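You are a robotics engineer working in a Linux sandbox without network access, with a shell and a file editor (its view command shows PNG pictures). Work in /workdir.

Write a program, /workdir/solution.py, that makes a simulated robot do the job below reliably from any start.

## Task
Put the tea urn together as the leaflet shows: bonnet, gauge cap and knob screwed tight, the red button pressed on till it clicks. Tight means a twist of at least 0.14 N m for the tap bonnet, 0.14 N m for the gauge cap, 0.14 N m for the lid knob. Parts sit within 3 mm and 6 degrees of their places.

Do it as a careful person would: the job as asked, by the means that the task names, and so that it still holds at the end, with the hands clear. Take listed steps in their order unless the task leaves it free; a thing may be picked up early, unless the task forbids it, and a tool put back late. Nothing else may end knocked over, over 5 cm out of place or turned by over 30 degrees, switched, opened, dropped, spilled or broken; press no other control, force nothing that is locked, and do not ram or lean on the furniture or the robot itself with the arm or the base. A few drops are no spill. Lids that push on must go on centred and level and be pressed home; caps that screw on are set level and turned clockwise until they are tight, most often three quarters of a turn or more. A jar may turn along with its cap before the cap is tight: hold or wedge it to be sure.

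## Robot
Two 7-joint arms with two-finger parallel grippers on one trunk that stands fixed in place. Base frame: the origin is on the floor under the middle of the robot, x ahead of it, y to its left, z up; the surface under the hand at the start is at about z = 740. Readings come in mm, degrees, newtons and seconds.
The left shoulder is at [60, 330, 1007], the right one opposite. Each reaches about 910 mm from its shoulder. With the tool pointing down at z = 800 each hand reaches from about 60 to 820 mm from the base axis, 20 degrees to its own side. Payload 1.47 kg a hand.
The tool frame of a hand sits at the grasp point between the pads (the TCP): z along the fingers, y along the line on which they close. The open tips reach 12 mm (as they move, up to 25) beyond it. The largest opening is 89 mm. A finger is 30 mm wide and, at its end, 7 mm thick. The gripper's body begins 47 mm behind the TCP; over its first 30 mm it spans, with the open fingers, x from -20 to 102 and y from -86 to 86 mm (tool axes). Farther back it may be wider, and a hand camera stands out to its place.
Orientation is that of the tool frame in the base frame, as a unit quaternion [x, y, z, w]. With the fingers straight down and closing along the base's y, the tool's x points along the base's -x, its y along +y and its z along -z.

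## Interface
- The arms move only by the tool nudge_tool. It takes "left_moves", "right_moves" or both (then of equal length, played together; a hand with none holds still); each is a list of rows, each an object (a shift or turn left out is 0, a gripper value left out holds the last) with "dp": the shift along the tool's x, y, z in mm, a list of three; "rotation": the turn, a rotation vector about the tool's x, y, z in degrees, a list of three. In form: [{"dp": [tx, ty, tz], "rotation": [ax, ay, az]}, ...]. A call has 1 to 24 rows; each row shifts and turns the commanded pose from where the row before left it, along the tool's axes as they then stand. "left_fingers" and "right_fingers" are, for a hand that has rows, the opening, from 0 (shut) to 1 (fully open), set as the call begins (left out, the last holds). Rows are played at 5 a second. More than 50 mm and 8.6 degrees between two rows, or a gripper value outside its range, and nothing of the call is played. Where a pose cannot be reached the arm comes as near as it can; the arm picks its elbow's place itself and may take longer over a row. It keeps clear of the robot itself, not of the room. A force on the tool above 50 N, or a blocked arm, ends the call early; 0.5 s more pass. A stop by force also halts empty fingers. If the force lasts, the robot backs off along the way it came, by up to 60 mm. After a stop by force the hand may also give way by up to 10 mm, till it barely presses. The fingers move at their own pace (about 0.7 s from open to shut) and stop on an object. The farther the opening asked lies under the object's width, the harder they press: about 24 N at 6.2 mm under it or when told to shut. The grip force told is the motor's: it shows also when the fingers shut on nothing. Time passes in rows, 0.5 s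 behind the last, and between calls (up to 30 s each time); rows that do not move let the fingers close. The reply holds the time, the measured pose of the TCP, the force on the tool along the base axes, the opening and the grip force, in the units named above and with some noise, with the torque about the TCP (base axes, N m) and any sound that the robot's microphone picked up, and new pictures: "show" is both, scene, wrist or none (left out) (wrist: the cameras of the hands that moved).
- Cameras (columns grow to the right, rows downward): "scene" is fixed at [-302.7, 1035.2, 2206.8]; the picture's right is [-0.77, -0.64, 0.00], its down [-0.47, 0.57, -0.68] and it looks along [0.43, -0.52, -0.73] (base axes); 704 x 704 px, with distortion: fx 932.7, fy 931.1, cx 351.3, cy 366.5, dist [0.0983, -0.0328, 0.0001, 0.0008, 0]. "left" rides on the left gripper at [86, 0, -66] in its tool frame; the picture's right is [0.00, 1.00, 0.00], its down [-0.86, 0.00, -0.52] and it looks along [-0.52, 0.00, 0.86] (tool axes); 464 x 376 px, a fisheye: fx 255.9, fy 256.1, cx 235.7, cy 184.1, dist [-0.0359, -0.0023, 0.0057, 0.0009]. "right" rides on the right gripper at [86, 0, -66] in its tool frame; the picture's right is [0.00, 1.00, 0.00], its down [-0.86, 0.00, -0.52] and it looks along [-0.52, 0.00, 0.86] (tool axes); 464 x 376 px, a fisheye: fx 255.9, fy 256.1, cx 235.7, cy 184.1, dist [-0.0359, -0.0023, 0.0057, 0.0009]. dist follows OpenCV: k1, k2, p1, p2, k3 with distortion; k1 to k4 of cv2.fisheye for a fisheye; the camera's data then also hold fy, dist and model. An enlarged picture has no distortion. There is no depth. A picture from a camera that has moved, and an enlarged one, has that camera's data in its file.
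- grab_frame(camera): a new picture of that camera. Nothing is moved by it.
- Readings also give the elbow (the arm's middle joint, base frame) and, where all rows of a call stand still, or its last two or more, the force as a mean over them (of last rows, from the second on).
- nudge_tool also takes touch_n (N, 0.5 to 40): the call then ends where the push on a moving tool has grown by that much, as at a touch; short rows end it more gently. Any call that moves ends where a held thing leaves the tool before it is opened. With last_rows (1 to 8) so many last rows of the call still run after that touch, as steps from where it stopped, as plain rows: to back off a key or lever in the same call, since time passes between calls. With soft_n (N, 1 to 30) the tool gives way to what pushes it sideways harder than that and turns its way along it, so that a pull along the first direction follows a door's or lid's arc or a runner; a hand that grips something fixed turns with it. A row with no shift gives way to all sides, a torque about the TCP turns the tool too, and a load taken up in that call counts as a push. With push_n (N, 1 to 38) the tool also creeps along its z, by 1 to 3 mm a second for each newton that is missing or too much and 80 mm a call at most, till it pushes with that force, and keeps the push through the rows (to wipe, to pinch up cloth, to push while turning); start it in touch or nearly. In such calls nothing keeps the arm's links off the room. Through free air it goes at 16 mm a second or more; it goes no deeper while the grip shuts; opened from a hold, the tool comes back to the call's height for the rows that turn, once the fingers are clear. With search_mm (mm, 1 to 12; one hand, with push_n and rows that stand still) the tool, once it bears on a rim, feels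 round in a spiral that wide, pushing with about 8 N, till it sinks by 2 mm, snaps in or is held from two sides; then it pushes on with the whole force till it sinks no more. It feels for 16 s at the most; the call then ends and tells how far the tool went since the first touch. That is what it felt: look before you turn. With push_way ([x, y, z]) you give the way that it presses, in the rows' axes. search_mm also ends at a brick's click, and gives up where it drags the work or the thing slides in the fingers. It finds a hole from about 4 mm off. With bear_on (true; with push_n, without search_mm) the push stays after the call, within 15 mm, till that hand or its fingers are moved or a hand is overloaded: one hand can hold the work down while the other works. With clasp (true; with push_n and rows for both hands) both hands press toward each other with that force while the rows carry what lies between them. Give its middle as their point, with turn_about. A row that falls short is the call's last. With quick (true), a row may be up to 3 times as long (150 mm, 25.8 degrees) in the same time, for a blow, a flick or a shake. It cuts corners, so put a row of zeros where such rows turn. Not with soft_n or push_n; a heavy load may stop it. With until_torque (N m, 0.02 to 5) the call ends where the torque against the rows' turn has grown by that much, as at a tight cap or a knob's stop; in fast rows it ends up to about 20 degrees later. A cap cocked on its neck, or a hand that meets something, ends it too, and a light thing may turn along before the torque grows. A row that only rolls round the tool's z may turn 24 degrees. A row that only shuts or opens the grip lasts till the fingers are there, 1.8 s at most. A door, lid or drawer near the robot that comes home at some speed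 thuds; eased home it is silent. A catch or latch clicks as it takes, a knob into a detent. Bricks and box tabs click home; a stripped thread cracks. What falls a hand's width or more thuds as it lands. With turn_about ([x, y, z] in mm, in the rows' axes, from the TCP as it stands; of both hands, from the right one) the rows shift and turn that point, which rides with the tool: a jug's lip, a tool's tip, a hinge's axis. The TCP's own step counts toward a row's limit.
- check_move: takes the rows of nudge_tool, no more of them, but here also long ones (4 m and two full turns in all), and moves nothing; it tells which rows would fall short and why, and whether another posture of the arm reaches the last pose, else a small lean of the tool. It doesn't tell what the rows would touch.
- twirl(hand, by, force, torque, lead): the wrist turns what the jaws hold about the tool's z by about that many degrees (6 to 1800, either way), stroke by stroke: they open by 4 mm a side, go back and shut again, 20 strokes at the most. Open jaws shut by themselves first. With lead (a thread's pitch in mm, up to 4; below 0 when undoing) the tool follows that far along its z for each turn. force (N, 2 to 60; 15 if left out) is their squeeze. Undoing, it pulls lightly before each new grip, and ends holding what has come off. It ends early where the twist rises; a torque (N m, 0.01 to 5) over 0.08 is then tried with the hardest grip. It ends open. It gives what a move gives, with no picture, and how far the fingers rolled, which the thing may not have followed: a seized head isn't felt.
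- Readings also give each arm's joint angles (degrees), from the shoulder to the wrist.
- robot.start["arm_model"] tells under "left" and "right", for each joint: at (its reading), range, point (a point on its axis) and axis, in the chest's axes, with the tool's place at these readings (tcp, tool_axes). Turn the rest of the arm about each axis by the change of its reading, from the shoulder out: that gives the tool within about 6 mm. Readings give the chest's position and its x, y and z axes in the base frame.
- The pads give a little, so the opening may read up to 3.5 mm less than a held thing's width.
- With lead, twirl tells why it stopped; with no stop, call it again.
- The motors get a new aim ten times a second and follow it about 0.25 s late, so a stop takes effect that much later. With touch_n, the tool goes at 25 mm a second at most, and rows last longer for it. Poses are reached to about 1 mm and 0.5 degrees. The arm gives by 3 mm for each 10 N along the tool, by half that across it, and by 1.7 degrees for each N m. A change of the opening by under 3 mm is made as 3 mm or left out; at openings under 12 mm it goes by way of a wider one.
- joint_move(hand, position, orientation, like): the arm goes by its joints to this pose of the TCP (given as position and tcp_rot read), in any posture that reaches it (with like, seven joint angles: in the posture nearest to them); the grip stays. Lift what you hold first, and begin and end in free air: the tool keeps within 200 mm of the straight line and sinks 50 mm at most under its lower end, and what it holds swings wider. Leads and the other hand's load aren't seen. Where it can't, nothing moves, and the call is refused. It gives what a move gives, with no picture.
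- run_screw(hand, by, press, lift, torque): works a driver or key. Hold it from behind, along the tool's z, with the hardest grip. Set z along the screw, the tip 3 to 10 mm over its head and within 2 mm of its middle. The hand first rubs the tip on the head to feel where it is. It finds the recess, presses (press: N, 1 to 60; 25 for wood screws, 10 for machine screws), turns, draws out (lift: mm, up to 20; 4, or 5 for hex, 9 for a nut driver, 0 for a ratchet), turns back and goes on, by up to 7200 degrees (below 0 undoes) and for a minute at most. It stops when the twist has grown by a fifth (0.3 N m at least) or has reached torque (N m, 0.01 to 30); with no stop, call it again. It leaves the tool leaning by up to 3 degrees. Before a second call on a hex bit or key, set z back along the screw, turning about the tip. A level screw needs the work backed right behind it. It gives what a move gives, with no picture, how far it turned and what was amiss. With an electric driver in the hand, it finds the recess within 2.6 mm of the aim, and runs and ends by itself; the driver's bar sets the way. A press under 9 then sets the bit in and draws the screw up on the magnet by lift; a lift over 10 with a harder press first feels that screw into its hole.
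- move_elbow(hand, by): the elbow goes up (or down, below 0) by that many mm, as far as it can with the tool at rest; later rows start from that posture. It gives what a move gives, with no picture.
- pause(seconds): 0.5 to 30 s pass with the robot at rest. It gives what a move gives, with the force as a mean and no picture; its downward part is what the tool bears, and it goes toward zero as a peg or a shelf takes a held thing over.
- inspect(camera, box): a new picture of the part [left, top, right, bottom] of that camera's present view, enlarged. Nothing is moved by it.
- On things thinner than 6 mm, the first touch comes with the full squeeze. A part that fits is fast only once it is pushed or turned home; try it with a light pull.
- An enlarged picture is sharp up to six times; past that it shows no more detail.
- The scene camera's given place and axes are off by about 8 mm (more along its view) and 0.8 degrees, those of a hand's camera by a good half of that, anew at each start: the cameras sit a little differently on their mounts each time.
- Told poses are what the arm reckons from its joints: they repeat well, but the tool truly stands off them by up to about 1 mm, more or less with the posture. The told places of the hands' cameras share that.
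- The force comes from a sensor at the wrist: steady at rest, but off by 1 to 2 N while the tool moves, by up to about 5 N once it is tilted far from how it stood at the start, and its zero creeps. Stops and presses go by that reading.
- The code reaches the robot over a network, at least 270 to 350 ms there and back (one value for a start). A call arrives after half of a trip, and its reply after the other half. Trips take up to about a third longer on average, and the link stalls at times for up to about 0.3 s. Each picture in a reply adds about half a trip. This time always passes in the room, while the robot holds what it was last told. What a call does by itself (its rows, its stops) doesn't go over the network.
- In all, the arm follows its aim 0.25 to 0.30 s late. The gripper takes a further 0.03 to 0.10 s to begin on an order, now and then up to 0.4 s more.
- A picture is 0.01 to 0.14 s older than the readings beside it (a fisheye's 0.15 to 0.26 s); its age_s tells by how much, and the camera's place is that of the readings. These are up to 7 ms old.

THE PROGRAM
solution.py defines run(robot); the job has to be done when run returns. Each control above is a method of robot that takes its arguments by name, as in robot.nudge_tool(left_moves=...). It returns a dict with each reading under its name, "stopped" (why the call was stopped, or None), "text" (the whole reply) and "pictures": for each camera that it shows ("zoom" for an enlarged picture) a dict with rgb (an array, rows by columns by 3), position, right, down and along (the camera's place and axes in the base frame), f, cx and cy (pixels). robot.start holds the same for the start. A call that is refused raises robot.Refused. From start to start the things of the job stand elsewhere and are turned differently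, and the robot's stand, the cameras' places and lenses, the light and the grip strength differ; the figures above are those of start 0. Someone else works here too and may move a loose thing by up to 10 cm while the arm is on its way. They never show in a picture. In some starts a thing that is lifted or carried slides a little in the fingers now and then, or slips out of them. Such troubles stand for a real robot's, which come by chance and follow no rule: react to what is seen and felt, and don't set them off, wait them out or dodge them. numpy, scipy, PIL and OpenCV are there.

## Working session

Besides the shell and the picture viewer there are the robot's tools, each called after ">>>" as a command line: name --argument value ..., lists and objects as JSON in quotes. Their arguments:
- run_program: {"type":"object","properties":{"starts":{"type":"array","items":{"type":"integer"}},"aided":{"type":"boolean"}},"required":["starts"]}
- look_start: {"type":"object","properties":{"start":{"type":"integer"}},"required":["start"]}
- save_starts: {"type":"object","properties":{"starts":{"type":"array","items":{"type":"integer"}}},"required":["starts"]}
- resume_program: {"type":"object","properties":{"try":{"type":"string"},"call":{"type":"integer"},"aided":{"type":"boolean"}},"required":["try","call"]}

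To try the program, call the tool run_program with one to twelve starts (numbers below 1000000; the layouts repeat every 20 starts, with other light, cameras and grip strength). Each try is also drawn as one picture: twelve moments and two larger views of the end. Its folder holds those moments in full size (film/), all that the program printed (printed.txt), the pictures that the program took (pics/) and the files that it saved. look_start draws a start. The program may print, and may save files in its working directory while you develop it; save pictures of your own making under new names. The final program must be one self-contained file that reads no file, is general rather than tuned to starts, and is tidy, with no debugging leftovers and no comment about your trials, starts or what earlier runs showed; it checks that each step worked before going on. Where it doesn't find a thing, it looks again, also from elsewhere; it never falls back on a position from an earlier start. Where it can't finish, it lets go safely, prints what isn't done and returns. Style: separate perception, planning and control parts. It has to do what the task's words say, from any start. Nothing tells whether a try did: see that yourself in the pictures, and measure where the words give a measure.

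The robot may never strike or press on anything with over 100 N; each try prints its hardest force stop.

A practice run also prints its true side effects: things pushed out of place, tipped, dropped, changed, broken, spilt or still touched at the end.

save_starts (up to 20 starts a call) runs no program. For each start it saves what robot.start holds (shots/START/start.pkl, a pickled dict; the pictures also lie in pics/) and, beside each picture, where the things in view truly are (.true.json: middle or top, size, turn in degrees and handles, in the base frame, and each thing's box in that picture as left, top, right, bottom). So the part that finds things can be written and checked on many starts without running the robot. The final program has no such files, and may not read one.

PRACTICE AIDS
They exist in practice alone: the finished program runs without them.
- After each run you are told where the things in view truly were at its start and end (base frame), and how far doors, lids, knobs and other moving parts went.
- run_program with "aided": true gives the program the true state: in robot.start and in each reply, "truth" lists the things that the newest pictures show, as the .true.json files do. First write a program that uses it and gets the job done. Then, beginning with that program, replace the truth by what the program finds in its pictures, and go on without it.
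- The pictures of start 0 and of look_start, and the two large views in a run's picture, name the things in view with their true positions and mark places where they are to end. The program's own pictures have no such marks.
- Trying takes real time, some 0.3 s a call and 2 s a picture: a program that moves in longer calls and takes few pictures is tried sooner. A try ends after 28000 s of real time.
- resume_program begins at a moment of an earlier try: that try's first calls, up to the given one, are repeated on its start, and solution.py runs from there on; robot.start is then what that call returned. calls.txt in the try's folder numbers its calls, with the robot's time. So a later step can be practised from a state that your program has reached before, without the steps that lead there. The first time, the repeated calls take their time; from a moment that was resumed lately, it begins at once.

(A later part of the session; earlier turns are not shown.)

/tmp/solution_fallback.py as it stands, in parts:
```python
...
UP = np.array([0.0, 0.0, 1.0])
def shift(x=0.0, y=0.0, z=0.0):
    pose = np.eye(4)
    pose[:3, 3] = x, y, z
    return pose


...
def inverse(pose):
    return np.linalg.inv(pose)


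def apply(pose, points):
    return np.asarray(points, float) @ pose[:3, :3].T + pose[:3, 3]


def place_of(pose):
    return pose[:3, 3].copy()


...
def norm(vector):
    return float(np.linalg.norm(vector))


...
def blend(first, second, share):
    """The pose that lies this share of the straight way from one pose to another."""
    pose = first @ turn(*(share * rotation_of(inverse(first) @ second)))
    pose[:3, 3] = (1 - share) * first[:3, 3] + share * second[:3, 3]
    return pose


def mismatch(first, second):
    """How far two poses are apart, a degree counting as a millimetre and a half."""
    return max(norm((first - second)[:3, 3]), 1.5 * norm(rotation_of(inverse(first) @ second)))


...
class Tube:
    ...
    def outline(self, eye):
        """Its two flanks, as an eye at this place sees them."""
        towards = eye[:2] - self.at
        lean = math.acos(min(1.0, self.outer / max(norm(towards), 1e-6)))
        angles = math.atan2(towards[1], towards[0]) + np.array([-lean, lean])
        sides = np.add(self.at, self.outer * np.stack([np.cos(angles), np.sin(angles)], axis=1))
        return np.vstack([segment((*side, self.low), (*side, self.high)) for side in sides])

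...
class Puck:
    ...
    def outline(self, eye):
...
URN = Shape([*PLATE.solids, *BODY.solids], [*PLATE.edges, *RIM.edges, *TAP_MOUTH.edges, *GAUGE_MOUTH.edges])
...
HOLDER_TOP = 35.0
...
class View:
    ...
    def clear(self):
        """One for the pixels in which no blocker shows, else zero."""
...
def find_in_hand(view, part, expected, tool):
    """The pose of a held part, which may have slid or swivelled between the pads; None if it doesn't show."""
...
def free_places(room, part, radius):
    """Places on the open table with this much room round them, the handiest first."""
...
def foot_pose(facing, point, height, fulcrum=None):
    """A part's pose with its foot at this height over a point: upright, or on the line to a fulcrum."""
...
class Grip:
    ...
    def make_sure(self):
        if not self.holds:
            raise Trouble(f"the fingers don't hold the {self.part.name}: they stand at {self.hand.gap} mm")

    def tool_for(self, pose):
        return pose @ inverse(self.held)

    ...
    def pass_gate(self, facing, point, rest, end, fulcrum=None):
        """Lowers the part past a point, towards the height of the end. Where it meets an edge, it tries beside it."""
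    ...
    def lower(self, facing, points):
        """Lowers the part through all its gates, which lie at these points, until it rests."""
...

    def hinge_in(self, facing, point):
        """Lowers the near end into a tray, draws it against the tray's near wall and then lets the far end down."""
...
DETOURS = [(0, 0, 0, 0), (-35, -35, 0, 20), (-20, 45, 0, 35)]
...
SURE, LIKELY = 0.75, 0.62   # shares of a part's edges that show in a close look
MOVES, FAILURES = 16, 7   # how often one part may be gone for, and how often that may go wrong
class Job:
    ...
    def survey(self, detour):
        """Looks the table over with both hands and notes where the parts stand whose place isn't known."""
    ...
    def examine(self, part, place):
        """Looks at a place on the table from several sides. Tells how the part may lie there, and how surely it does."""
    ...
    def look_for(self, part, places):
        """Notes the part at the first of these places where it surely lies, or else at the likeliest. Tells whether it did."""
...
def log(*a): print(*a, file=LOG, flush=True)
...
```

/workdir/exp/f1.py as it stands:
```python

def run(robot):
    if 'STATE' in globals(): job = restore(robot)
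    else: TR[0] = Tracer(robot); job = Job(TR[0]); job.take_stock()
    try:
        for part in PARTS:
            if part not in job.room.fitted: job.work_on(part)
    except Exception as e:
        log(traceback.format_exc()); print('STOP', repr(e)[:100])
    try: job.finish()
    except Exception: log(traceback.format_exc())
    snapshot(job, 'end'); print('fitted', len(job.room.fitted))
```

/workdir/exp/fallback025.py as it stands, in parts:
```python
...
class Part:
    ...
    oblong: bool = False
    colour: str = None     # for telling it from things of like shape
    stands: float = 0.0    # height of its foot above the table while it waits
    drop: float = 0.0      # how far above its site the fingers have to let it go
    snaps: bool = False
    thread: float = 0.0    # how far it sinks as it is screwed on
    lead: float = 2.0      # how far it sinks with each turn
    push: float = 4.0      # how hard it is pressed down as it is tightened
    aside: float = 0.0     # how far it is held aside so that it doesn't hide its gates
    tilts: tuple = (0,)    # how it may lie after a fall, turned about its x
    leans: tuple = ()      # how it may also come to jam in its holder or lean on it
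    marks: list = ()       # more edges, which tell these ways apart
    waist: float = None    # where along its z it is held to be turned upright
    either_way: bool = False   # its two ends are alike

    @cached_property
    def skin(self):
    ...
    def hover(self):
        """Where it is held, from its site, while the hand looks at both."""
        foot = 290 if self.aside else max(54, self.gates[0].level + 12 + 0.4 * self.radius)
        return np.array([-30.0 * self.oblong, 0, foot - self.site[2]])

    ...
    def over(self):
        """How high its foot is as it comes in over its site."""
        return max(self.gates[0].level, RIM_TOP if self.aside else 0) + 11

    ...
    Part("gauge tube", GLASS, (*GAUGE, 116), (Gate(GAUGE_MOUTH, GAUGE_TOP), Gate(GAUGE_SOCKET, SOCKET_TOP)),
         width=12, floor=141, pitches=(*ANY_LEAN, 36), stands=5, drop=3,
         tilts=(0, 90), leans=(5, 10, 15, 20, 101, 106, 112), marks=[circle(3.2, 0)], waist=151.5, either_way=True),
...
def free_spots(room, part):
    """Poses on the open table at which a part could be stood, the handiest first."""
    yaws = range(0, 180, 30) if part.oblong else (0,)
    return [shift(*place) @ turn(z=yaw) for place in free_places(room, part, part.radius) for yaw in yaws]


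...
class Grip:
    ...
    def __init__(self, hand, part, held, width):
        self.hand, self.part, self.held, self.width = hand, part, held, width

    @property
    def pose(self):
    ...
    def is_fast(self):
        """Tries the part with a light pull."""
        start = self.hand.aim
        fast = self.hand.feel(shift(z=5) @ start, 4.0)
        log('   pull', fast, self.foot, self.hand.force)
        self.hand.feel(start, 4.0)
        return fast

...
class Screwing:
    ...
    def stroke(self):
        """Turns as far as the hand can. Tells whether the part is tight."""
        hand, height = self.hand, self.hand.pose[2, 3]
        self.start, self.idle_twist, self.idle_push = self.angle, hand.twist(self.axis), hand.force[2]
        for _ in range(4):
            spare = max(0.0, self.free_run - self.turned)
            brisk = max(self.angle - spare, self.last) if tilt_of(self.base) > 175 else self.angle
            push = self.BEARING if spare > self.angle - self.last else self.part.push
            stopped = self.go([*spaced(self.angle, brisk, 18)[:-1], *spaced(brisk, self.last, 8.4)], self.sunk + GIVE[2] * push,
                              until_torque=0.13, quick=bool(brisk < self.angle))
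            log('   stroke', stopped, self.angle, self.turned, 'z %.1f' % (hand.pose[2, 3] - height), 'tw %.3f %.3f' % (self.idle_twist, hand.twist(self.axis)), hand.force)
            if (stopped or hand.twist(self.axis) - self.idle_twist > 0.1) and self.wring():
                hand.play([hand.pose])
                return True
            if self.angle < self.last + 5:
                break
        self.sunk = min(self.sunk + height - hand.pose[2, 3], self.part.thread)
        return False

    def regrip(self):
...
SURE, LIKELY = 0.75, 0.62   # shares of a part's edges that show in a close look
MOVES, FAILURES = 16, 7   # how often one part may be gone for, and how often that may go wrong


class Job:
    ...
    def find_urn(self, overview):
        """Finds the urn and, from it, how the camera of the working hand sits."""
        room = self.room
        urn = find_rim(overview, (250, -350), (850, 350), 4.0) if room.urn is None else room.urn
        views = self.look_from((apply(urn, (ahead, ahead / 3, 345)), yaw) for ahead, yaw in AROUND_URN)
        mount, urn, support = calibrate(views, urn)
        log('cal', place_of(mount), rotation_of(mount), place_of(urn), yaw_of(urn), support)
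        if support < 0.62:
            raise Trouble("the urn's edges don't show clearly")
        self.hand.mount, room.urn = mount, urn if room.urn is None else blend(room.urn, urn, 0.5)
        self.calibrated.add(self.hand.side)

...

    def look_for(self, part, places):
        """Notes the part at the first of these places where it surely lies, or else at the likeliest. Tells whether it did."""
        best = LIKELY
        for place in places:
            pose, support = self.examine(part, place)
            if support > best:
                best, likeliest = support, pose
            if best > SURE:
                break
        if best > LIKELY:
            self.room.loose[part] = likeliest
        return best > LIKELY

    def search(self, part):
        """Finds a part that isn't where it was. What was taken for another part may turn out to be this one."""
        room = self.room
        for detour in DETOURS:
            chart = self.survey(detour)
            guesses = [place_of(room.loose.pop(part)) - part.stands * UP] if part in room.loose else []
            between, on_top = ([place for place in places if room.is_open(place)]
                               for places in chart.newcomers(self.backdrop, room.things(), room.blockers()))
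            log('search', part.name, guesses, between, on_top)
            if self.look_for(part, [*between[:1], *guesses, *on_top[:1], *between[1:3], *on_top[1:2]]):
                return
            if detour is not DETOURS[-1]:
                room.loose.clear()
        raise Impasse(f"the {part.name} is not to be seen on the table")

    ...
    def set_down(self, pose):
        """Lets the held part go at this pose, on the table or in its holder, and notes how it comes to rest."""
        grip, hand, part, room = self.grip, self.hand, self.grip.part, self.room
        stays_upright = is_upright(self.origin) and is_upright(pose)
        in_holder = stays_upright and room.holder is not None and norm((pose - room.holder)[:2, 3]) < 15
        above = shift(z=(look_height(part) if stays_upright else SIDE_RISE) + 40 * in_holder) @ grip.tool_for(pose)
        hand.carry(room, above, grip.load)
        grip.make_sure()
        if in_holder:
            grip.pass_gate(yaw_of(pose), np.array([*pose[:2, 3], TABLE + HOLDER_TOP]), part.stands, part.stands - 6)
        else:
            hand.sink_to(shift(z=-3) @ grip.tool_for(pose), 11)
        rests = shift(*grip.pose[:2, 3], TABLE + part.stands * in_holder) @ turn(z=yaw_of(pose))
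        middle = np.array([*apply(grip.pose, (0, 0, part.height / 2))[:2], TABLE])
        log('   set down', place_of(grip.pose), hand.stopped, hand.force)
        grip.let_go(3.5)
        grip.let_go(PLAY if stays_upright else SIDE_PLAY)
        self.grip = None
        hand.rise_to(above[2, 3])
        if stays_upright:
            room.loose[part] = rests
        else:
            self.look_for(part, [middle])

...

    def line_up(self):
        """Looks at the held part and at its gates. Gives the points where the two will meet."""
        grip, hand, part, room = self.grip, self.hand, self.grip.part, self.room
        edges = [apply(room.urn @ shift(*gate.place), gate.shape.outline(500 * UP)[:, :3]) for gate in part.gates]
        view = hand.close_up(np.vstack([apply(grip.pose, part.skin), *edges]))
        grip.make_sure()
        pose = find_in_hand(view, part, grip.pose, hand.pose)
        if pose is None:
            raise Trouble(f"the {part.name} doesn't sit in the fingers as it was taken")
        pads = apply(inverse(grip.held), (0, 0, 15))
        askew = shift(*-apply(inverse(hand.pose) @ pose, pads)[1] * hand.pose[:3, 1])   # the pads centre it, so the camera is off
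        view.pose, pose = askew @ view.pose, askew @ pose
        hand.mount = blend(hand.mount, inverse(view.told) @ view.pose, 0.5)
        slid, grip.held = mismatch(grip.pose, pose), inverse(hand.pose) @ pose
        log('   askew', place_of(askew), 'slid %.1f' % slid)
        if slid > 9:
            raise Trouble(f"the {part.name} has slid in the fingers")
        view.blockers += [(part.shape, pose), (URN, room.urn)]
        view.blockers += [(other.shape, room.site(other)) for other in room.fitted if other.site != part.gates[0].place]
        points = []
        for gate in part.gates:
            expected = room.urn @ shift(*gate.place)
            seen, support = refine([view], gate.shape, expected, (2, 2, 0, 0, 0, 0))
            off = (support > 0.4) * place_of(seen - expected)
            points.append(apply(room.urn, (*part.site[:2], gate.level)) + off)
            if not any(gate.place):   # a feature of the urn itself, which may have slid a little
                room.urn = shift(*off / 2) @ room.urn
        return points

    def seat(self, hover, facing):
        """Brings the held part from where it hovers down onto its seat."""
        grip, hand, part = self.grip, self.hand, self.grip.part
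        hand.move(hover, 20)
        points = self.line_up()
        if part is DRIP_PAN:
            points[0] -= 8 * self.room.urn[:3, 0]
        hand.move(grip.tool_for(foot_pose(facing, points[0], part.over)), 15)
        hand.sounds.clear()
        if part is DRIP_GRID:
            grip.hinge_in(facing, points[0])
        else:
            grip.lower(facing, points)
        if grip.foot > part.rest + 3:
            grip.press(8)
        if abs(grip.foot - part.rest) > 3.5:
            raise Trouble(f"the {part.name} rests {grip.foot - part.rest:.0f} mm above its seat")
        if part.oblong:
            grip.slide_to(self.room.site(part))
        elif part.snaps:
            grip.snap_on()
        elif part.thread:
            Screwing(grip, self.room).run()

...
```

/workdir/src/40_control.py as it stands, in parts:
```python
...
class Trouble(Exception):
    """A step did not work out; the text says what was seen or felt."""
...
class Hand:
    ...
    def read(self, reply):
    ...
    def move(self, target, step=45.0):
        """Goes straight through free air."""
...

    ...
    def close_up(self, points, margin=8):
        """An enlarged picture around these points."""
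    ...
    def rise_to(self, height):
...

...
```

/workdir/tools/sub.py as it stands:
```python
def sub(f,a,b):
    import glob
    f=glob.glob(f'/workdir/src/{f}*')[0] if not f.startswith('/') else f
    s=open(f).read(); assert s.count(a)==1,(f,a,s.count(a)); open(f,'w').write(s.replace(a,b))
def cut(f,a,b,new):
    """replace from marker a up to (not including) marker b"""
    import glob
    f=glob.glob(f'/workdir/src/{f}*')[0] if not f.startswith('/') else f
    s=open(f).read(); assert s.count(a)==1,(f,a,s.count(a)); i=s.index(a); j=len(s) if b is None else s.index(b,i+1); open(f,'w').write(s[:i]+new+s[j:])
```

```bash
cd /workdir && cat > /tmp/e2.py <<'E'
exec(open('/workdir/tools/sub.py').read())
sub('10', "aside: float = 0.0     # how far it is held aside so that it doesn't hide its gates", "aside: float = 0.0     # how far it is held away from the camera so that its gates show beside it")
sub('10', "foot = 290 if self.aside else", "foot = 290 if self.aside > 0 else")
sub('10', "RIM_TOP if self.aside else 0", "RIM_TOP if self.aside > 0 else 0")
sub('10', "stands=5, drop=3,", "stands=5, drop=3, aside=-16,")
sub('45', '''        self.hand, self.part, self.held, self.width = hand, part, held, width
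''', '''        self.hand, self.part, self.held, self.width = hand, part, held, width
        self.on_thread = False
''')
sub('45', '''        """Tries the part with a light pull."""
        start = self.hand.aim
''', '''        """Tries the part with a light pull, unless it has followed its thread: what it is screwed to might come along."""
        if self.on_thread:
            return True
        start = self.hand.aim
''')
sub('45', '''        self.sunk = min(self.sunk + height - hand.pose[2, 3], self.part.thread)
''', '''        self.sunk = min(self.sunk + height - hand.pose[2, 3], self.part.thread)
        self.grip.on_thread = self.sunk > 1
''')
cut('50', '    def line_up(self):', '        view.blockers += [(part.shape, pose), (URN', '''    def look_at_grip(self, around):
        """Looks at the held part and at these points. Notes how it sits in the fingers, and gives the view."""
        grip, hand, part = self.grip, self.hand, self.grip.part
        view = hand.close_up(np.vstack([apply(grip.pose, part.skin), *around]))
        grip.make_sure()
        pose = find_in_hand(view, part, grip.pose, hand.pose)
        if pose is None:
            raise Trouble(f"the {part.name} doesn't sit in the fingers as it was taken")
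        pads = apply(inverse(grip.held), (0, 0, 15))
        askew = shift(*-apply(inverse(hand.pose) @ pose, pads)[1] * hand.pose[:3, 1])   # the pads centre it, so the camera is off
        view.pose, pose = askew @ view.pose, askew @ pose
        hand.mount = blend(hand.mount, inverse(view.told) @ view.pose, 0.5)
        slid, grip.held = mismatch(grip.pose @ shift(*pads), pose @ shift(*pads)), inverse(hand.pose) @ pose
        log('   askew', place_of(askew), 'slid %.1f' % slid)
        if slid > 9:
            raise Trouble(f"the {part.name} has slid in the fingers")
        return view

    def line_up(self):
        """Looks at the held part and at its gates. Gives the points where the two will meet."""
        part, room = self.grip.part, self.room
        view = self.look_at_grip([apply(room.urn @ shift(*gate.place), gate.shape.outline(500 * UP)[:, :3]) for gate in part.gates])
''')
sub('50', 'view.blockers += [(part.shape, pose), (URN', 'view.blockers += [(part.shape, self.grip.pose), (URN')
cut('50', '    def seat(self, hover, facing):', '        if grip.foot > part.rest + 3:', '''    def bring_down(self, hover, facing):
        """Lowers the held part from where it hovers. If it finds no way down, it goes up for a new look."""
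        grip, hand, part = self.grip, self.hand, self.grip.part
        for looks_left in reversed(range(LOOKS)):
            hand.move(hover, 20)
            points = self.line_up()
            if part is DRIP_PAN:
                points[0] -= 8 * self.room.urn[:3, 0]
            hand.move(grip.tool_for(foot_pose(facing, points[0], part.over)), 15)
            hand.sounds.clear()
            try:
                return grip.hinge_in(facing, points[0]) if part is DRIP_GRID else grip.lower(facing, points)
            except Trouble as trouble:
                if not (looks_left and grip.holds):
                    raise
                print(f"{part.name}: {trouble}")
                log('TROUBLE', part.name, trouble)
                hand.rise_to(hand.aim[2, 3] + part.over - grip.foot)

    def seat(self, hover, facing):
        """Brings the held part onto its seat and makes it fast there."""
        grip, part = self.grip, self.grip.part
        self.bring_down(hover, facing)
''')
sub('50', "MOVES, FAILURES = 16, 7   # how often one part may be gone for, and how often that may go wrong\n", "MOVES, FAILURES = 16, 7   # how often one part may be gone for, and how often that may go wrong\nLOOKS = 3   # how often a held part is lined up before it is put back\n")
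sub('50', '''        if in_holder:
            grip.pass_gate(''', '''        if in_holder:
            self.look_at_grip([])
            hand.move(grip.tool_for(shift(z=HOLDER_TOP + 8) @ pose), 15)
            grip.pass_gate(''')
sub('30', "for place in free_places(room, part, part.radius) for yaw in yaws]", "for place in free_places(room, part, max(part.radius, part.height / 2)) for yaw in yaws]")
E
python3 /tmp/e2.py; cat exp/d3.py; cat tools/dev.sh tools/mockall.sh
```

```text
LIMIT = 1050
def let_fall(job, part, h, rng):
    plan = job.approach(part, 0); job.pick(part, plan); hand, room, grip = job.hand, job.room, job.grip
    body = np.vstack([hand.body(), grip.load]); near = rng.random() < 0.35 and not part.stands; home = place_of(grip.pose)
    others = [pose for p, pose in room.loose.items()]
    for k in range(300):
        if near and k < 200: a = rng.uniform(100, 260); r = rng.uniform(115, 170); c = apply(room.urn, (r * math.cos(math.radians(a)), r * math.sin(math.radians(a)), 0))
        else: c = home + rng.normal(0, 50, 3)
        if room.brink.distance(c[None])[0] < 110 or room.clutter.distance(c[None])[0] < 70: continue
        tool = shift(*c[:2], TABLE) @ attitude(rng.uniform(0, 360), rng.choice([-1, 1]) * (45 if not part.stands else 20) + 180 - tilt_of(hand.aim))
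        low = apply(tool, grip.load); tool = shift(z=TABLE + h - low[:, 2].min()) @ tool
        tool = shift(*(c - apply(tool, grip.load).mean(axis=0))[:2]) @ tool
        if clearance(room.things() + room.stand, np.vstack([apply(shift(z=-d) @ tool, grip.load) for d in (0, h / 2, h - 15)]), 12.0) < 12: continue
        cost = pose_cost(hand.arm, room, [shift(z=r) @ tool for r in (0, 40, 80)], body, None, 15.0)
        if cost is not None and cost < SAFE and way_up(hand.arm, room, tool, body): break
    else: raise Impasse('nowhere')
    hand.carry(room, tool, grip.load)
    hand.set_fingers(min(FULL_OPENING, part.width + 30)); job.grip = None
    hand.rest(2); hand.rise_to(hand.aim[2, 3] + 70); hand.frame()
    if 'MOCK_DROP' in globals(): MOCK_DROP(part)
    t = TR[0].truth[part.name]; log('DROPPED', part.name, 'h %.0f' % h, t['centre'], 'tilt', t['tilt'], 'age', TR[0].n - t['n'], 'urn', apply(inverse(room.urn), t['centre'])); return t
def run(robot):
    TR[0] = Tracer(robot); job = Job(TR[0]); room = job.room
    rng = np.random.default_rng(int(abs(np.array(robot.start['left_position'])).sum() * 10 + abs(np.array(robot.start['right_position'])).sum() * 1000))
    job.take_stock(); parts = [p for p in PARTS if len(p.tilts) > 1]; first = rng.random() < 0.4; out = []
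    weights = np.array([0.3, 0.5, 2, 4, 3, 3, 4, 3, 0.7, 3.])
    for i in rng.choice(10, 10, False, weights / weights.sum()):
        part = parts[i]; CUR[0] = part
        if TR[0].clock > LIMIT: break
        if part not in room.loose: continue
        snapshot(job, part.name); notes = []
        try:
            for h in 35, 70:
                t = let_fall(job, part, h, rng)
                if t['centre'][2] < 735: raise Impasse('floor')
                if t['tilt'] > 15 and first: first = False; notes.append('S'); job.search(part)
                elif not job.look_for(part, [np.array([*(t['centre'][:2] + rng.uniform(-5, 5, 2)), TABLE])]): notes.append('unseen'); job.search(part)
                if t['tilt'] > 15: break
            bad = 0
            for k in range(6):
                try:
                    if bad == 2: break
                    if part not in room.loose: notes.append('search'); job.search(part)
                    notes.append('t%.0f' % tilt_of(room.loose[part]))
                    if is_upright(room.loose[part]) and (not part.stands): break
                    plan = job.approach(part, 0); job.pick(part, plan)
                    if plan.final: job.fit(plan); notes.append('fitted'); break
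                    job.set_down(plan.release @ inverse(plan.in_part))
                except Trouble as e:
                    log('TROUBLE', part.name, e); notes.append('(%s)' % str(e)[:30]); job.recover(); bad += 1
                    if 'no hand' in str(e): break
        except Exception as e:
            log(traceback.format_exc()); notes.append('FAIL ' + str(e)[:30])
            try: job.recover()
            except Exception: pass
        log('RESULT', part.name, *notes); out.append(part.name.split()[-1] + ' ' + ' '.join(notes))
    job.finish(); snapshot(job, 'end'); print('; '.join(out))
#!/bin/bash
# dev.sh main.py [state.b64]
cd /workdir; cat src/[0-9]*.py exp/dev.py > solution.py
[ -n "$2" ] && echo "STATE='$(cat $2)'" >> solution.py
cat $1 >> solution.py; python3 -m py_compile solution.py; date
cd /workdir; python3 tools/mock.py 0 1 2 3 4 5 6 7 8 9 > /tmp/o1 2>&1 & python3 tools/mock.py 10 11 12 13 14 15 16 17 18 19 > /tmp/o2 2>&1; wait; cat /tmp/o1 /tmp/o2 | grep -v "^fitted 15" | uniq -c | cut -c1-200
```

```bash
cd /workdir && cat > /tmp/e3.py <<'E'
exec(open('/workdir/tools/sub.py').read())
sub('50', '''            hand.move(grip.tool_for(shift(z=HOLDER_TOP + 8) @ pose), 15)
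''', '')
sub('50', '''    def look_for(self, part, places):
        """Notes the part at the first of these places where it surely lies, or else at the likeliest. Tells whether it did."""
        best = LIKELY
        for place in places:
            pose, support = self.examine(part, place)
''', '''    def look_for(self, part, places, lost_at):
        """Notes the part at the first of these places where it surely lies, or else at the likeliest. Tells whether it did."""
        best = LIKELY
        for place in places:
            pose, support = self.examine(part, place)
            support -= max(0.0, norm((place - lost_at)[:2]) - 250) / 2000
''')
sub('50', '''        room = self.room
        for detour in DETOURS:
            chart = self.survey(detour)''', '''        room, lost_at = self.room, place_of(self.hand.pose)
        for detour in DETOURS:
            chart = self.survey(detour)''')
sub('50', "*on_top[1:2]]):", "*on_top[1:2]], lost_at):")
sub('50', "self.look_for(part, [middle])", "self.look_for(part, [middle], middle)")
sub('/workdir/exp/d3.py', "TABLE])]): notes", "TABLE])], np.array(t['centre'])): notes")
E
python3 /tmp/e3.py; bash tools/dev.sh exp/f1.py; timeout 500 bash tools/mockall.sh
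```

```text
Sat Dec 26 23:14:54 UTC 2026
      1 mock 0 done 1072 s, 580 calls, cpu 24
      1 UNREACHABLE right [ 467.1 -322.7 1130. ] None
      1 mock 1 done 1092 s, 602 calls, cpu 25
      1 mock 2 done 1016 s, 553 calls, cpu 17
      1 mock 3 done 1094 s, 593 calls, cpu 22
      1 UNREACHABLE right [ 412.37 -339.3  1130.  ] None
      1 mock 4 done 1039 s, 543 calls, cpu 16
      1 mock 5 done 1049 s, 547 calls, cpu 17
      1 mock 6 done 1046 s, 565 calls, cpu 17
      1 mock 7 done 1024 s, 540 calls, cpu 16
      1 mock 8 done 1004 s, 529 calls, cpu 21
      1 mock 9 done 1075 s, 577 calls, cpu 16
      1 mock 10 done 1046 s, 565 calls, cpu 15
      1 mock 11 done 1116 s, 588 calls, cpu 16
      1 mock 12 done 982 s, 527 calls, cpu 14
      1 mock 13 done 1053 s, 569 calls, cpu 23
      1 mock 14 done 1102 s, 619 calls, cpu 27
      1 mock 15 done 1074 s, 614 calls, cpu 30
      1 mock 16 done 993 s, 537 calls, cpu 17
      1 mock 17 done 1027 s, 557 calls, cpu 18
      1 mock 18 done 1109 s, 573 calls, cpu 17
      1 mock 19 done 1028 s, 555 calls, cpu 15
```

>>> run_program --starts '[64,65,66,67,68,69,70,71,72,73,74,75]'

```text
start 64: the program ran to its end; ended at 1008 s after 535 calls; force stops 0; side effects: none; picture: runs/027_start64/film.png
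truly, at the start (base frame, mm): drip pan middle [535.0, 420.0, 750.0], turned -94.0 degrees; drip grid middle [535.0, 511.0, 753.0], turned -51.0 degrees; tap plunger middle [245.0, 148.0, 763.0], turned -160.0 degrees; tap spring middle [508.0, -418.0, 746.0], turned 137.0 degrees; gauge tube middle [564.0, -474.0, 822.0], turned -94.0 degrees; pump stem middle [606.0, 285.0, 801.0], turned 154.0 degrees; leaf basket middle [525.0, 175.0, 762.0], turned -90.0 degrees; white filter disc middle [390.0, 423.0, 756.0], turned 134.0 degrees; water spreader middle [337.0, 193.0, 748.0], turned -82.0 degrees; sealing ring middle [335.0, -485.0, 745.0], turned -96.0 degrees; urn lid middle [420.0, -282.0, 759.0], turned -93.0 degrees; tap bonnet middle [246.0, -288.0, 748.0], turned -18.0 degrees; red tap button middle [542.0, -295.0, 747.0], turned 149.0 degrees; gauge cap middle [667.0, -303.0, 754.0], turned -156.0 degrees; lid knob middle [591.0, -177.0, 751.0], turned -97.0 degrees; tea urn middle [410.0, -18.0, 868.0], turned -90.0 degrees
truly, at the end (base frame, mm): drip pan middle [321.0, -1.0, 756.0], turned -90.0 degrees; drip grid middle [322.0, 0.0, 763.0], turned 90.0 degrees; gauge tube middle [460.0, -110.0, 933.0], turned -56.0 degrees; water spreader middle [461.0, -1.0, 958.0], turned -92.0 degrees; urn lid middle [459.0, 2.0, 1002.0], turned -71.0 degrees; gauge cap middle [461.0, -110.0, 1002.0], turned -133.0 degrees; lid knob middle [459.0, 2.0, 1023.0], turned -69.0 degrees; empty tier middle [385.0, -660.0, 765.0], turned -90.0 degrees; green chutney pot middle [483.0, -565.0, 753.0], turned -90.0 degrees; red pickle pot middle [557.0, -565.0, 753.0], turned -90.0 degrees; tube holder middle [564.0, -474.0, 757.0], turned -94.0 degrees
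fitted 15

start 65: the program ran to its end; ended at 1186 s after 613 calls; force stops 0; side effects: none; picture: runs/027_start65/film.png
truly, at the start (base frame, mm): drip pan middle [553.0, 449.0, 750.0], turned -17.0 degrees; drip grid middle [448.0, 489.0, 753.0], turned -117.0 degrees; tap plunger middle [602.0, 306.0, 763.0], turned 150.0 degrees; tap spring middle [241.0, -64.0, 746.0], turned 102.0 degrees; gauge tube middle [556.0, -339.0, 822.0], turned -117.0 degrees; pump stem middle [439.0, 375.0, 801.0], turned -138.0 degrees; leaf basket middle [533.0, 212.0, 762.0], turned -95.0 degrees; white filter disc middle [295.0, 397.0, 756.0], turned 35.0 degrees; water spreader middle [372.0, 218.0, 748.0], turned -85.0 degrees; sealing ring middle [294.0, -419.0, 745.0], turned 92.0 degrees; urn lid middle [353.0, -211.0, 759.0], turned -68.0 degrees; tap bonnet middle [722.0, -72.0, 748.0], turned 29.0 degrees; red tap button middle [607.0, 106.0, 747.0], turned -15.0 degrees; gauge cap middle [479.0, -371.0, 754.0], turned -128.0 degrees; lid knob middle [428.0, -429.0, 751.0], turned 5.0 degrees; tea urn middle [410.0, 32.0, 868.0], turned -90.0 degrees
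truly, at the end (base frame, mm): drip pan middle [321.0, 50.0, 756.0], turned 90.0 degrees; drip grid middle [321.0, 49.0, 763.0], turned 90.0 degrees; water spreader middle [459.0, 49.0, 958.0], turned -105.0 degrees; urn lid middle [460.0, 51.0, 1002.0], turned -41.0 degrees; tap bonnet middle [320.0, 50.0, 884.0], turned -63.0 degrees; lid knob middle [460.0, 51.0, 1023.0], turned 68.0 degrees; empty tier middle [385.0, -610.0, 765.0], turned -90.0 degrees; green chutney pot middle [483.0, -515.0, 753.0], turned -90.0 degrees; red pickle pot middle [557.0, -515.0, 753.0], turned -90.0 degrees; chapati tier middle [390.0, -775.0, 765.0], turned -90.0 degrees; curry tier middle [540.0, -635.0, 765.0], turned -90.0 degrees
water spreader: the fingers don't hold the water spreader: they stand at 0.0 mm
water spreader: the water spreader is not where it was seen
fitted 15

start 66: the program ran to its end; ended at 1122 s after 617 calls; force stops 0; side effects: none; picture: runs/027_start66/film.png
truly, at the start (base frame, mm): drip pan middle [561.0, 425.0, 750.0], turned 25.0 degrees; drip grid middle [448.0, 396.0, 753.0], turned -86.0 degrees; tap plunger middle [497.0, 225.0, 763.0], turned 141.0 degrees; tap spring middle [629.0, -70.0, 746.0], turned 115.0 degrees; gauge tube middle [718.0, -414.0, 822.0], turned -66.0 degrees; pump stem middle [590.0, 277.0, 801.0], turned -35.0 degrees; leaf basket middle [572.0, 119.0, 762.0], turned -88.0 degrees; white filter disc middle [352.0, 276.0, 756.0], turned -63.0 degrees; water spreader middle [421.0, 129.0, 748.0], turned -91.0 degrees; sealing ring middle [452.0, -497.0, 745.0], turned 90.0 degrees; urn lid middle [458.0, -306.0, 759.0], turned -79.0 degrees; tap bonnet middle [284.0, -169.0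, 748.0], turned 143.0 degrees; red tap button middle [614.0, -373.0, 747.0], turned 162.0 degrees; gauge cap middle [325.0, -345.0, 754.0], turned 176.0 degrees; lid knob middle [630.0, -500.0, 751.0], turned 107.0 degrees; tea urn middle [460.0, -68.0, 868.0], turned -90.0 degrees
truly, at the end (base frame, mm): drip pan middle [371.0, -49.0, 756.0], turned 90.0 degrees; drip grid middle [371.0, -48.0, 763.0], turned 90.0 degrees; tap plunger middle [370.0, -50.0, 885.0], turned 1.0 degrees; water spreader middle [511.0, -51.0, 958.0], turned -101.0 degrees; urn lid middle [511.0, -49.0, 1002.0], turned -40.0 degrees; tap bonnet middle [370.0, -50.0, 884.0], turned -73.0 degrees; red tap button middle [370.0, -50.0, 906.0], turned -27.0 degrees; gauge cap middle [510.0, -160.0, 1002.0], turned -159.0 degrees; lid knob middle [511.0, -49.0, 1023.0], turned 167.0 degrees; empty tier middle [435.0, -710.0, 765.0], turned -90.0 degrees; green chutney pot middle [533.0, -615.0, 753.0], turned -90.0 degrees; red tin lid middle [445.0, 739.0, 746.0], turned -90.0 degrees
leaf basket: the fingers didn't get down beside the leaf basket
leaf basket: the leaf basket is not where it was seen
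fitted 15

start 67: the program ran to its end; ended at 1087 s after 555 calls; force stops 0; side effects: none; picture: runs/027_start67/film.png
truly, at the start (base frame, mm): drip pan middle [315.0, 408.0, 750.0], turned 162.0 degrees; drip grid middle [313.0, 253.0, 753.0], turned -5.0 degrees; tap plunger middle [228.0, 104.0, 763.0], turned -159.0 degrees; tap spring middle [201.0, -162.0, 746.0], turned 90.0 degrees; gauge tube middle [673.0, -446.0, 822.0], turned -84.0 degrees; pump stem middle [544.0, 324.0, 801.0], turned -176.0 degrees; leaf basket middle [671.0, -103.0, 762.0], turned -13.0 degrees; white filter disc middle [417.0, 321.0, 756.0], turned -90.0 degrees; water spreader middle [456.0, 132.0, 748.0], turned 23.0 degrees; sealing ring middle [325.0, -507.0, 745.0], turned 169.0 degrees; urn lid middle [340.0, -290.0, 759.0], turned -98.0 degrees; tap bonnet middle [286.0, 80.0, 748.0], turned 136.0 degrees; red tap button middle [588.0, -230.0, 747.0], turned -7.0 degrees; gauge cap middle [541.0, -209.0, 754.0], turned -114.0 degrees; lid knob middle [550.0, -321.0, 751.0], turned 72.0 degrees; tea urn middle [410.0, -68.0, 868.0], turned -90.0 degrees
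truly, at the end (base frame, mm): drip pan middle [321.0, -50.0, 756.0], turned -91.0 degrees; drip grid middle [322.0, -49.0, 763.0], turned -91.0 degrees; gauge tube middle [458.0, -162.0, 933.0], turned -55.0 degrees; water spreader middle [460.0, -52.0, 958.0], turned 13.0 degrees; urn lid middle [460.0, -51.0, 1002.0], turned -70.0 degrees; gauge cap middle [459.0, -162.0, 1002.0], turned -119.0 degrees; lid knob middle [460.0, -51.0, 1023.0], turned 123.0 degrees; empty tier middle [385.0, -710.0, 765.0], turned -90.0 degrees; green chutney pot middle [483.0, -615.0, 753.0], turned -90.0 degrees; red tin lid middle [395.0, 739.0, 746.0], turned -90.0 degrees
lid knob: the lid knob has slid in the fingers
fitted 15

start 68: the program ran to its end; ended at 1019 s after 524 calls; force stops 0; side effects: none; picture: runs/027_start68/film.png
truly, at the start (base frame, mm): drip pan middle [614.0, 453.0, 750.0], turned 1.0 degrees; drip grid middle [412.0, 581.0, 753.0], turned -108.0 degrees; tap plunger middle [268.0, 227.0, 763.0], turned 0.0 degrees; tap spring middle [227.0, 35.0, 746.0], turned -55.0 degrees; gauge tube middle [564.0, -198.0, 822.0], turned -82.0 degrees; pump stem middle [607.0, 48.0, 801.0], turned -16.0 degrees; leaf basket middle [411.0, 263.0, 762.0], turned -84.0 degrees; white filter disc middle [325.0, 430.0, 756.0], turned -143.0 degrees; water spreader middle [504.0, 410.0, 748.0], turned 81.0 degrees; sealing ring middle [301.0, -370.0, 745.0], turned 5.0 degrees; urn lid middle [366.0, -140.0, 759.0], turned -85.0 degrees; tap bonnet middle [487.0, -114.0, 748.0], turned 93.0 degrees; red tap button middle [246.0, -147.0, 747.0], turned 138.0 degrees; gauge cap middle [632.0, -356.0, 754.0], turned -77.0 degrees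; lid knob middle [508.0, -341.0, 751.0], turned -108.0 degrees; tea urn middle [410.0, 82.0, 868.0], turned -90.0 degrees
truly, at the end (base frame, mm): drip pan middle [321.0, 100.0, 756.0], turned 90.0 degrees; drip grid middle [320.0, 100.0, 763.0], turned 90.0 degrees; water spreader middle [460.0, 98.0, 958.0], turned 26.0 degrees; urn lid middle [459.0, 100.0, 1002.0], turned -81.0 degrees; tap bonnet middle [320.0, 100.0, 884.0], turned -107.0 degrees; gauge cap middle [459.0, -10.0, 1002.0], turned -31.0 degrees; lid knob middle [459.0, 100.0, 1023.0], turned -65.0 degrees; empty tier middle [385.0, -560.0, 765.0], turned -90.0 degrees; green chutney pot middle [483.0, -465.0, 753.0], turned -90.0 degrees; chapati tier middle [390.0, -725.0, 765.0], turned -90.0 degrees; curry tier middle [540.0, -585.0, 765.0], turned -90.0 degrees; red pickle pot middle [557.0, -465.0, 753.0], turned -90.0 degrees
fitted 15

start 69: the program ran to its end; ended at 1154 s after 605 calls; force stops 0; side effects: none; picture: runs/027_start69/film.png
truly, at the start (base frame, mm): drip pan middle [566.0, 450.0, 750.0], turned -86.0 degrees; drip grid middle [256.0, 266.0, 753.0], turned 160.0 degrees; tap plunger middle [275.0, 176.0, 763.0], turned -60.0 degrees; tap spring middle [518.0, -217.0, 746.0], turned 147.0 degrees; gauge tube middle [581.0, -417.0, 822.0], turned -98.0 degrees; pump stem middle [369.0, 497.0, 801.0], turned -99.0 degrees; leaf basket middle [589.0, 234.0, 762.0], turned -94.0 degrees; white filter disc middle [437.0, 345.0, 756.0], turned 154.0 degrees; water spreader middle [399.0, 176.0, 748.0], turned -94.0 degrees; sealing ring middle [339.0, -479.0, 745.0], turned -10.0 degrees; urn lid middle [365.0, -243.0, 759.0], turned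 -62.0 degrees; tap bonnet middle [236.0, 117.0, 748.0], turned 74.0 degrees; red tap button middle [643.0, -32.0, 747.0], turned 64.0 degrees; gauge cap middle [630.0, -495.0, 754.0], turned 140.0 degrees; lid knob middle [697.0, -222.0, 751.0], turned -154.0 degrees; tea urn middle [410.0, -18.0, 868.0], turned -90.0 degrees
truly, at the end (base frame, mm): drip pan middle [321.0, 0.0, 756.0], turned 90.0 degrees; drip grid middle [321.0, 1.0, 763.0], turned 90.0 degrees; gauge tube middle [460.0, -110.0, 933.0], turned -71.0 degrees; water spreader middle [460.0, 0.0, 958.0], turned -104.0 degrees; sealing ring middle [459.0, 1.0, 978.0], turned 76.0 degrees; urn lid middle [461.0, 2.0, 1002.0], turned -37.0 degrees; tap bonnet middle [320.0, 0.0, 884.0], turned -57.0 degrees; red tap button middle [321.0, 1.0, 906.0], turned -121.0 degrees; gauge cap middle [460.0, -110.0, 1002.0], turned -167.0 degrees; lid knob middle [461.0, 2.0, 1023.0], turned -124.0 degrees; empty tier middle [385.0, -660.0, 765.0], turned -90.0 degrees; green chutney pot middle [483.0, -565.0, 753.0], turned -90.0 degrees; red pickle pot middle [557.0, -565.0, 753.0], turned -90.0 degrees
drip pan: the fingers don't hold the drip pan: they stand at 0.0 mm
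drip pan: the drip pan is not where it was seen
fitted 15

start 70: the program ran to its end; ended at 1206 s after 633 calls; force stops 0; side effects: none; picture: runs/027_start70/film.png
truly, at the start (base frame, mm): drip pan middle [533.0, 567.0, 750.0], turned 132.0 degrees; drip grid middle [389.0, 538.0, 753.0], turned 89.0 degrees; tap plunger middle [359.0, 458.0, 763.0], turned -97.0 degrees; tap spring middle [636.0, 73.0, 746.0], turned 123.0 degrees; gauge tube middle [648.0, -274.0, 822.0], turned -95.0 degrees; pump stem middle [612.0, 426.0, 801.0], turned -84.0 degrees; leaf basket middle [573.0, 284.0, 762.0], turned 7.0 degrees; white filter disc middle [265.0, 358.0, 756.0], turned 156.0 degrees; water spreader middle [410.0, 313.0, 748.0], turned -89.0 degrees; sealing ring middle [345.0, -372.0, 745.0], turned -88.0 degrees; urn lid middle [377.0, -143.0, 759.0], turned -80.0 degrees; tap bonnet middle [232.0, 113.0, 748.0], turned 138.0 degrees; red tap button middle [514.0, -271.0, 747.0], turned -27.0 degrees; gauge cap middle [670.0, -143.0, 754.0], turned 170.0 degrees; lid knob middle [703.0, -347.0, 751.0], turned -149.0 degrees; tea urn middle [410.0, 82.0, 868.0], turned -90.0 degrees
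truly, at the end (base frame, mm): drip pan middle [321.0, 100.0, 756.0], turned -90.0 degrees; drip grid middle [321.0, 100.0, 763.0], turned -90.0 degrees; tap plunger middle [320.0, 101.0, 885.0], turned 69.0 degrees; urn lid middle [460.0, 101.0, 1002.0], turned -65.0 degrees; tap bonnet middle [320.0, 100.0, 884.0], turned 3.0 degrees; red tap button middle [320.0, 101.0, 906.0], turned 113.0 degrees; gauge cap middle [460.0, -10.0, 1002.0], turned -161.0 degrees; lid knob middle [460.0, 101.0, 1023.0], turned -72.0 degrees; empty tier middle [385.0, -560.0, 765.0], turned -90.0 degrees; green chutney pot middle [483.0, -465.0, 753.0], turned -90.0 degrees; chapati tier middle [390.0, -725.0, 765.0], turned -90.0 degrees; curry tier middle [540.0, -585.0, 765.0], turned -90.0 degrees; red pickle pot middle [557.0, -465.0, 753.0], turned -90.0 degrees
urn lid: it slipped out of the fingers
fitted 15

start 71: the program ran to its end; ended at 1305 s after 680 calls; force stops 0; side effects: none; picture: runs/027_start71/film.png
truly, at the start (base frame, mm): drip pan middle [650.0, 348.0, 750.0], turned 56.0 degrees; drip grid middle [495.0, 234.0, 753.0], turned -164.0 degrees; tap plunger middle [638.0, -132.0, 763.0], turned -17.0 degrees; tap spring middle [524.0, -494.0, 746.0], turned 39.0 degrees; gauge tube middle [608.0, -481.0, 822.0], turned -91.0 degrees; pump stem middle [507.0, 413.0, 801.0], turned 178.0 degrees; leaf basket middle [633.0, 186.0, 762.0], turned -163.0 degrees; white filter disc middle [323.0, 307.0, 756.0], turned 176.0 degrees; water spreader middle [458.0, 119.0, 748.0], turned -90.0 degrees; sealing ring middle [378.0, -516.0, 745.0], turned 45.0 degrees; urn lid middle [481.0, -279.0, 759.0], turned -95.0 degrees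; tap bonnet middle [359.0, -239.0, 748.0], turned -173.0 degrees; red tap button middle [662.0, -328.0, 747.0], turned 44.0 degrees; gauge cap middle [655.0, -219.0, 754.0], turned 87.0 degrees; lid knob middle [741.0, -403.0, 751.0], turned -42.0 degrees; tea urn middle [460.0, -68.0, 868.0], turned -90.0 degrees
truly, at the end (base frame, mm): drip pan middle [371.0, -50.0, 756.0], turned -90.0 degrees; drip grid middle [371.0, -50.0, 763.0], turned -89.0 degrees; gauge tube middle [511.0, -160.0, 933.0], turned -55.0 degrees; water spreader middle [511.0, -51.0, 958.0], turned -100.0 degrees; urn lid middle [509.0, -49.0, 1002.0], turned -52.0 degrees; tap bonnet middle [370.0, -50.0, 884.0], turned 14.0 degrees; red tap button middle [370.0, -49.0, 906.0], turned -149.0 degrees; gauge cap middle [510.0, -160.0, 1002.0], turned 99.0 degrees; lid knob middle [509.0, -49.0, 1023.0], turned 4.0 degrees; empty tier middle [435.0, -710.0, 765.0], turned -90.0 degrees; green chutney pot middle [533.0, -615.0, 753.0], turned -90.0 degrees; red tin lid middle [445.0, 739.0, 746.0], turned -90.0 degrees
drip pan: the left arm was stopped: stopped (left hand): the held thing left the tool; the commanded pose is now the measured one
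fitted 15

start 72: the program ran to its end; ended at 1108 s after 594 calls; force stops 0; side effects: none; picture: runs/027_start72/film.png
truly, at the start (base frame, mm): drip pan middle [499.0, 388.0, 750.0], turned 40.0 degrees; drip grid middle [272.0, 305.0, 753.0], turned 175.0 degrees; tap plunger middle [241.0, 170.0, 763.0], turned 6.0 degrees; tap spring middle [288.0, -269.0, 746.0], turned -138.0 degrees; gauge tube middle [585.0, -374.0, 822.0], turned -90.0 degrees; pump stem middle [299.0, 455.0, 801.0], turned -70.0 degrees; leaf basket middle [557.0, 153.0, 762.0], turned -109.0 degrees; white filter disc middle [378.0, 298.0, 756.0], turned -85.0 degrees; water spreader middle [337.0, 137.0, 748.0], turned -92.0 degrees; sealing ring middle [341.0, -548.0, 745.0], turned 1.0 degrees; urn lid middle [437.0, -280.0, 759.0], turned -78.0 degrees; tap bonnet middle [245.0, -218.0, 748.0], turned -70.0 degrees; red tap button middle [440.0, -416.0, 747.0], turned -67.0 degrees; gauge cap middle [652.0, -200.0, 754.0], turned 44.0 degrees; lid knob middle [611.0, -498.0, 751.0], turned 164.0 degrees; tube holder middle [585.0, -374.0, 757.0], turned -90.0 degrees
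truly, at the end (base frame, mm): drip pan middle [321.0, -50.0, 756.0], turned -90.0 degrees; drip grid middle [321.0, -49.0, 763.0], turned 90.0 degrees; sealing ring middle [459.0, -51.0, 978.0], turned 66.0 degrees; urn lid middle [460.0, -49.0, 1002.0], turned -52.0 degrees; tap bonnet middle [320.0, -50.0, 884.0], turned 71.0 degrees; red tap button middle [320.0, -49.0, 906.0], turned 119.0 degrees; gauge cap middle [460.0, -160.0, 1002.0], turned 55.0 degrees; lid knob middle [460.0, -49.0, 1023.0], turned -134.0 degrees; empty tier middle [385.0, -710.0, 765.0], turned -90.0 degrees; green chutney pot middle [483.0, -615.0, 753.0], turned -90.0 degrees; red tin lid middle [395.0, 739.0, 746.0], turned -90.0 degrees
sealing ring: the fingers don't hold the sealing ring: they stand at 0.0 mm
sealing ring: the sealing ring is not where it was seen
fitted 15

start 73: the program ran to its end; ended at 1794 s after 847 calls; force stops 0; side effects: none; picture: runs/027_start73/film.png
truly, at the start (base frame, mm): drip pan middle [660.0, 401.0, 750.0], turned -40.0 degrees; drip grid middle [371.0, 119.0, 753.0], turned 12.0 degrees; tap plunger middle [470.0, 74.0, 763.0], turned -118.0 degrees; tap spring middle [652.0, -431.0, 746.0], turned 168.0 degrees; gauge tube middle [718.0, -504.0, 822.0], turned -58.0 degrees; pump stem middle [373.0, 236.0, 801.0], turned 165.0 degrees; leaf basket middle [655.0, 206.0, 762.0], turned -87.0 degrees; white filter disc middle [414.0, 343.0, 756.0], turned -180.0 degrees; water spreader middle [515.0, 160.0, 748.0], turned 92.0 degrees; sealing ring middle [396.0, -532.0, 745.0], turned 90.0 degrees; urn lid middle [498.0, -272.0, 759.0], turned -88.0 degrees; tap bonnet middle [749.0, -20.0, 748.0],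 turned -66.0 degrees; red tap button middle [692.0, -399.0, 747.0], turned 137.0 degrees; gauge cap middle [627.0, -215.0, 754.0], turned 123.0 degrees; lid knob middle [451.0, -405.0, 751.0], turned 52.0 degrees; tea urn middle [510.0, -68.0, 868.0], turned -90.0 degrees
truly, at the end (base frame, mm): drip pan middle [421.0, -50.0, 756.0], turned -90.0 degrees; drip grid middle [421.0, -50.0, 763.0], turned -90.0 degrees; gauge tube middle [559.0, -160.0, 933.0], turned 16.0 degrees; pump stem middle [422.0, 323.0, 756.0], turned 148.0 degrees; leaf basket middle [655.0, 206.0, 762.0], turned -87.0 degrees; white filter disc middle [415.0, 345.0, 756.0], turned -180.0 degrees; water spreader middle [515.0, 160.0, 748.0], turned 92.0 degrees; sealing ring middle [396.0, -532.0, 745.0], turned 90.0 degrees; urn lid middle [498.0, -272.0, 759.0], turned -88.0 degrees; tap bonnet middle [420.0, -50.0, 884.0], turned -40.0 degrees; red tap button middle [421.0, -50.0, 906.0], turned -38.0 degrees; gauge cap middle [560.0, -160.0, 1002.0], turned 132.0 degrees; lid knob middle [451.0, -405.0, 751.0], turned 52.0 degrees; empty tier middle [485.0, -710.0, 765.0], turned -90.0 degrees
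tap spring: the tap spring is not where it was seen
gauge tube: the gauge tube meets something 128 mm above the table
pump stem: it slipped out of the fingers
STOP Impasse('the pump stem is not to be seen on the table')
fitted 8

start 74: the program ran to its end; ended at 1314 s after 692 calls; force stops 0; side effects: none; picture: runs/027_start74/film.png
truly, at the start (base frame, mm): drip pan middle [569.0, 410.0, 750.0], turned 174.0 degrees; drip grid middle [373.0, 493.0, 753.0], turned 110.0 degrees; tap plunger middle [343.0, 103.0, 763.0], turned -20.0 degrees; tap spring middle [721.0, 103.0, 746.0], turned 145.0 degrees; gauge tube middle [601.0, -442.0, 822.0], turned -92.0 degrees; pump stem middle [370.0, 201.0, 801.0], turned 162.0 degrees; leaf basket middle [650.0, 249.0, 762.0], turned -70.0 degrees; white filter disc middle [398.0, 322.0, 756.0], turned 103.0 degrees; water spreader middle [488.0, 183.0, 748.0], turned -96.0 degrees; sealing ring middle [430.0, -482.0, 745.0], turned 92.0 degrees; urn lid middle [580.0, -253.0, 759.0], turned -88.0 degrees; tap bonnet middle [339.0, 10.0, 748.0], turned 80.0 degrees; red tap button middle [710.0, -460.0, 747.0], turned 27.0 degrees; gauge cap middle [769.0, -106.0, 754.0], turned 75.0 degrees; lid knob middle [744.0, 25.0, 751.0], turned -85.0 degrees; tea urn middle [510.0, -18.0, 868.0], turned -90.0 degrees
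truly, at the end (base frame, mm): drip pan middle [421.0, 0.0, 756.0], turned -90.0 degrees; drip grid middle [421.0, 0.0, 763.0], turned -90.0 degrees; sealing ring middle [562.0, 1.0, 978.0], turned 148.0 degrees; urn lid middle [559.0, 0.0, 1002.0], turned -126.0 degrees; tap bonnet middle [420.0, 0.0, 884.0], turned 100.0 degrees; red tap button middle [420.0, 1.0, 906.0], turned 169.0 degrees; gauge cap middle [560.0, -110.0, 1002.0], turned -129.0 degrees; lid knob middle [559.0, 0.0, 1023.0], turned -3.0 degrees; empty tier middle [485.0, -660.0, 765.0], turned -90.0 degrees
pump stem: the pump stem rests 4 mm above its seat
fitted 15

start 75: the program ran to its end; ended at 1176 s after 621 calls; force stops 0; side effects: none; picture: runs/027_start75/film.png
truly, at the start (base frame, mm): drip pan middle [408.0, 387.0, 750.0], turned -22.0 degrees; drip grid middle [448.0, 510.0, 753.0], turned -144.0 degrees; tap plunger middle [556.0, 176.0, 763.0], turned 54.0 degrees; tap spring middle [789.0, -33.0, 746.0], turned -28.0 degrees; gauge tube middle [610.0, -282.0, 822.0], turned -91.0 degrees; pump stem middle [392.0, 183.0, 801.0], turned -95.0 degrees; leaf basket middle [619.0, 360.0, 762.0], turned 145.0 degrees; white filter disc middle [591.0, 511.0, 756.0], turned -95.0 degrees; water spreader middle [719.0, 99.0, 748.0], turned 2.0 degrees; sealing ring middle [449.0, -424.0, 745.0], turned 100.0 degrees; urn lid middle [464.0, -205.0, 759.0], turned -83.0 degrees; tap bonnet middle [658.0, -137.0, 748.0], turned -88.0 degrees; red tap button middle [715.0, -214.0, 747.0], turned 10.0 degrees; gauge cap middle [692.0, -22.0, 754.0], turned 166.0 degrees; lid knob middle [754.0, -280.0, 751.0], turned 123.0 degrees; tea urn middle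 [510.0, 32.0, 868.0], turned -90.0 degrees
truly, at the end (base frame, mm): drip pan middle [421.0, 51.0, 756.0], turned 90.0 degrees; drip grid middle [421.0, 52.0, 763.0], turned -90.0 degrees; gauge tube middle [560.0, -60.0, 933.0], turned 48.0 degrees; water spreader middle [560.0, 48.0, 958.0], turned -113.0 degrees; sealing ring middle [559.0, 50.0, 978.0], turned 161.0 degrees; urn lid middle [561.0, 51.0, 1002.0], turned -62.0 degrees; lid knob middle [561.0, 51.0, 1023.0], turned 164.0 degrees; empty tier middle [485.0, -610.0, 765.0], turned -90.0 degrees
fitted 15
```

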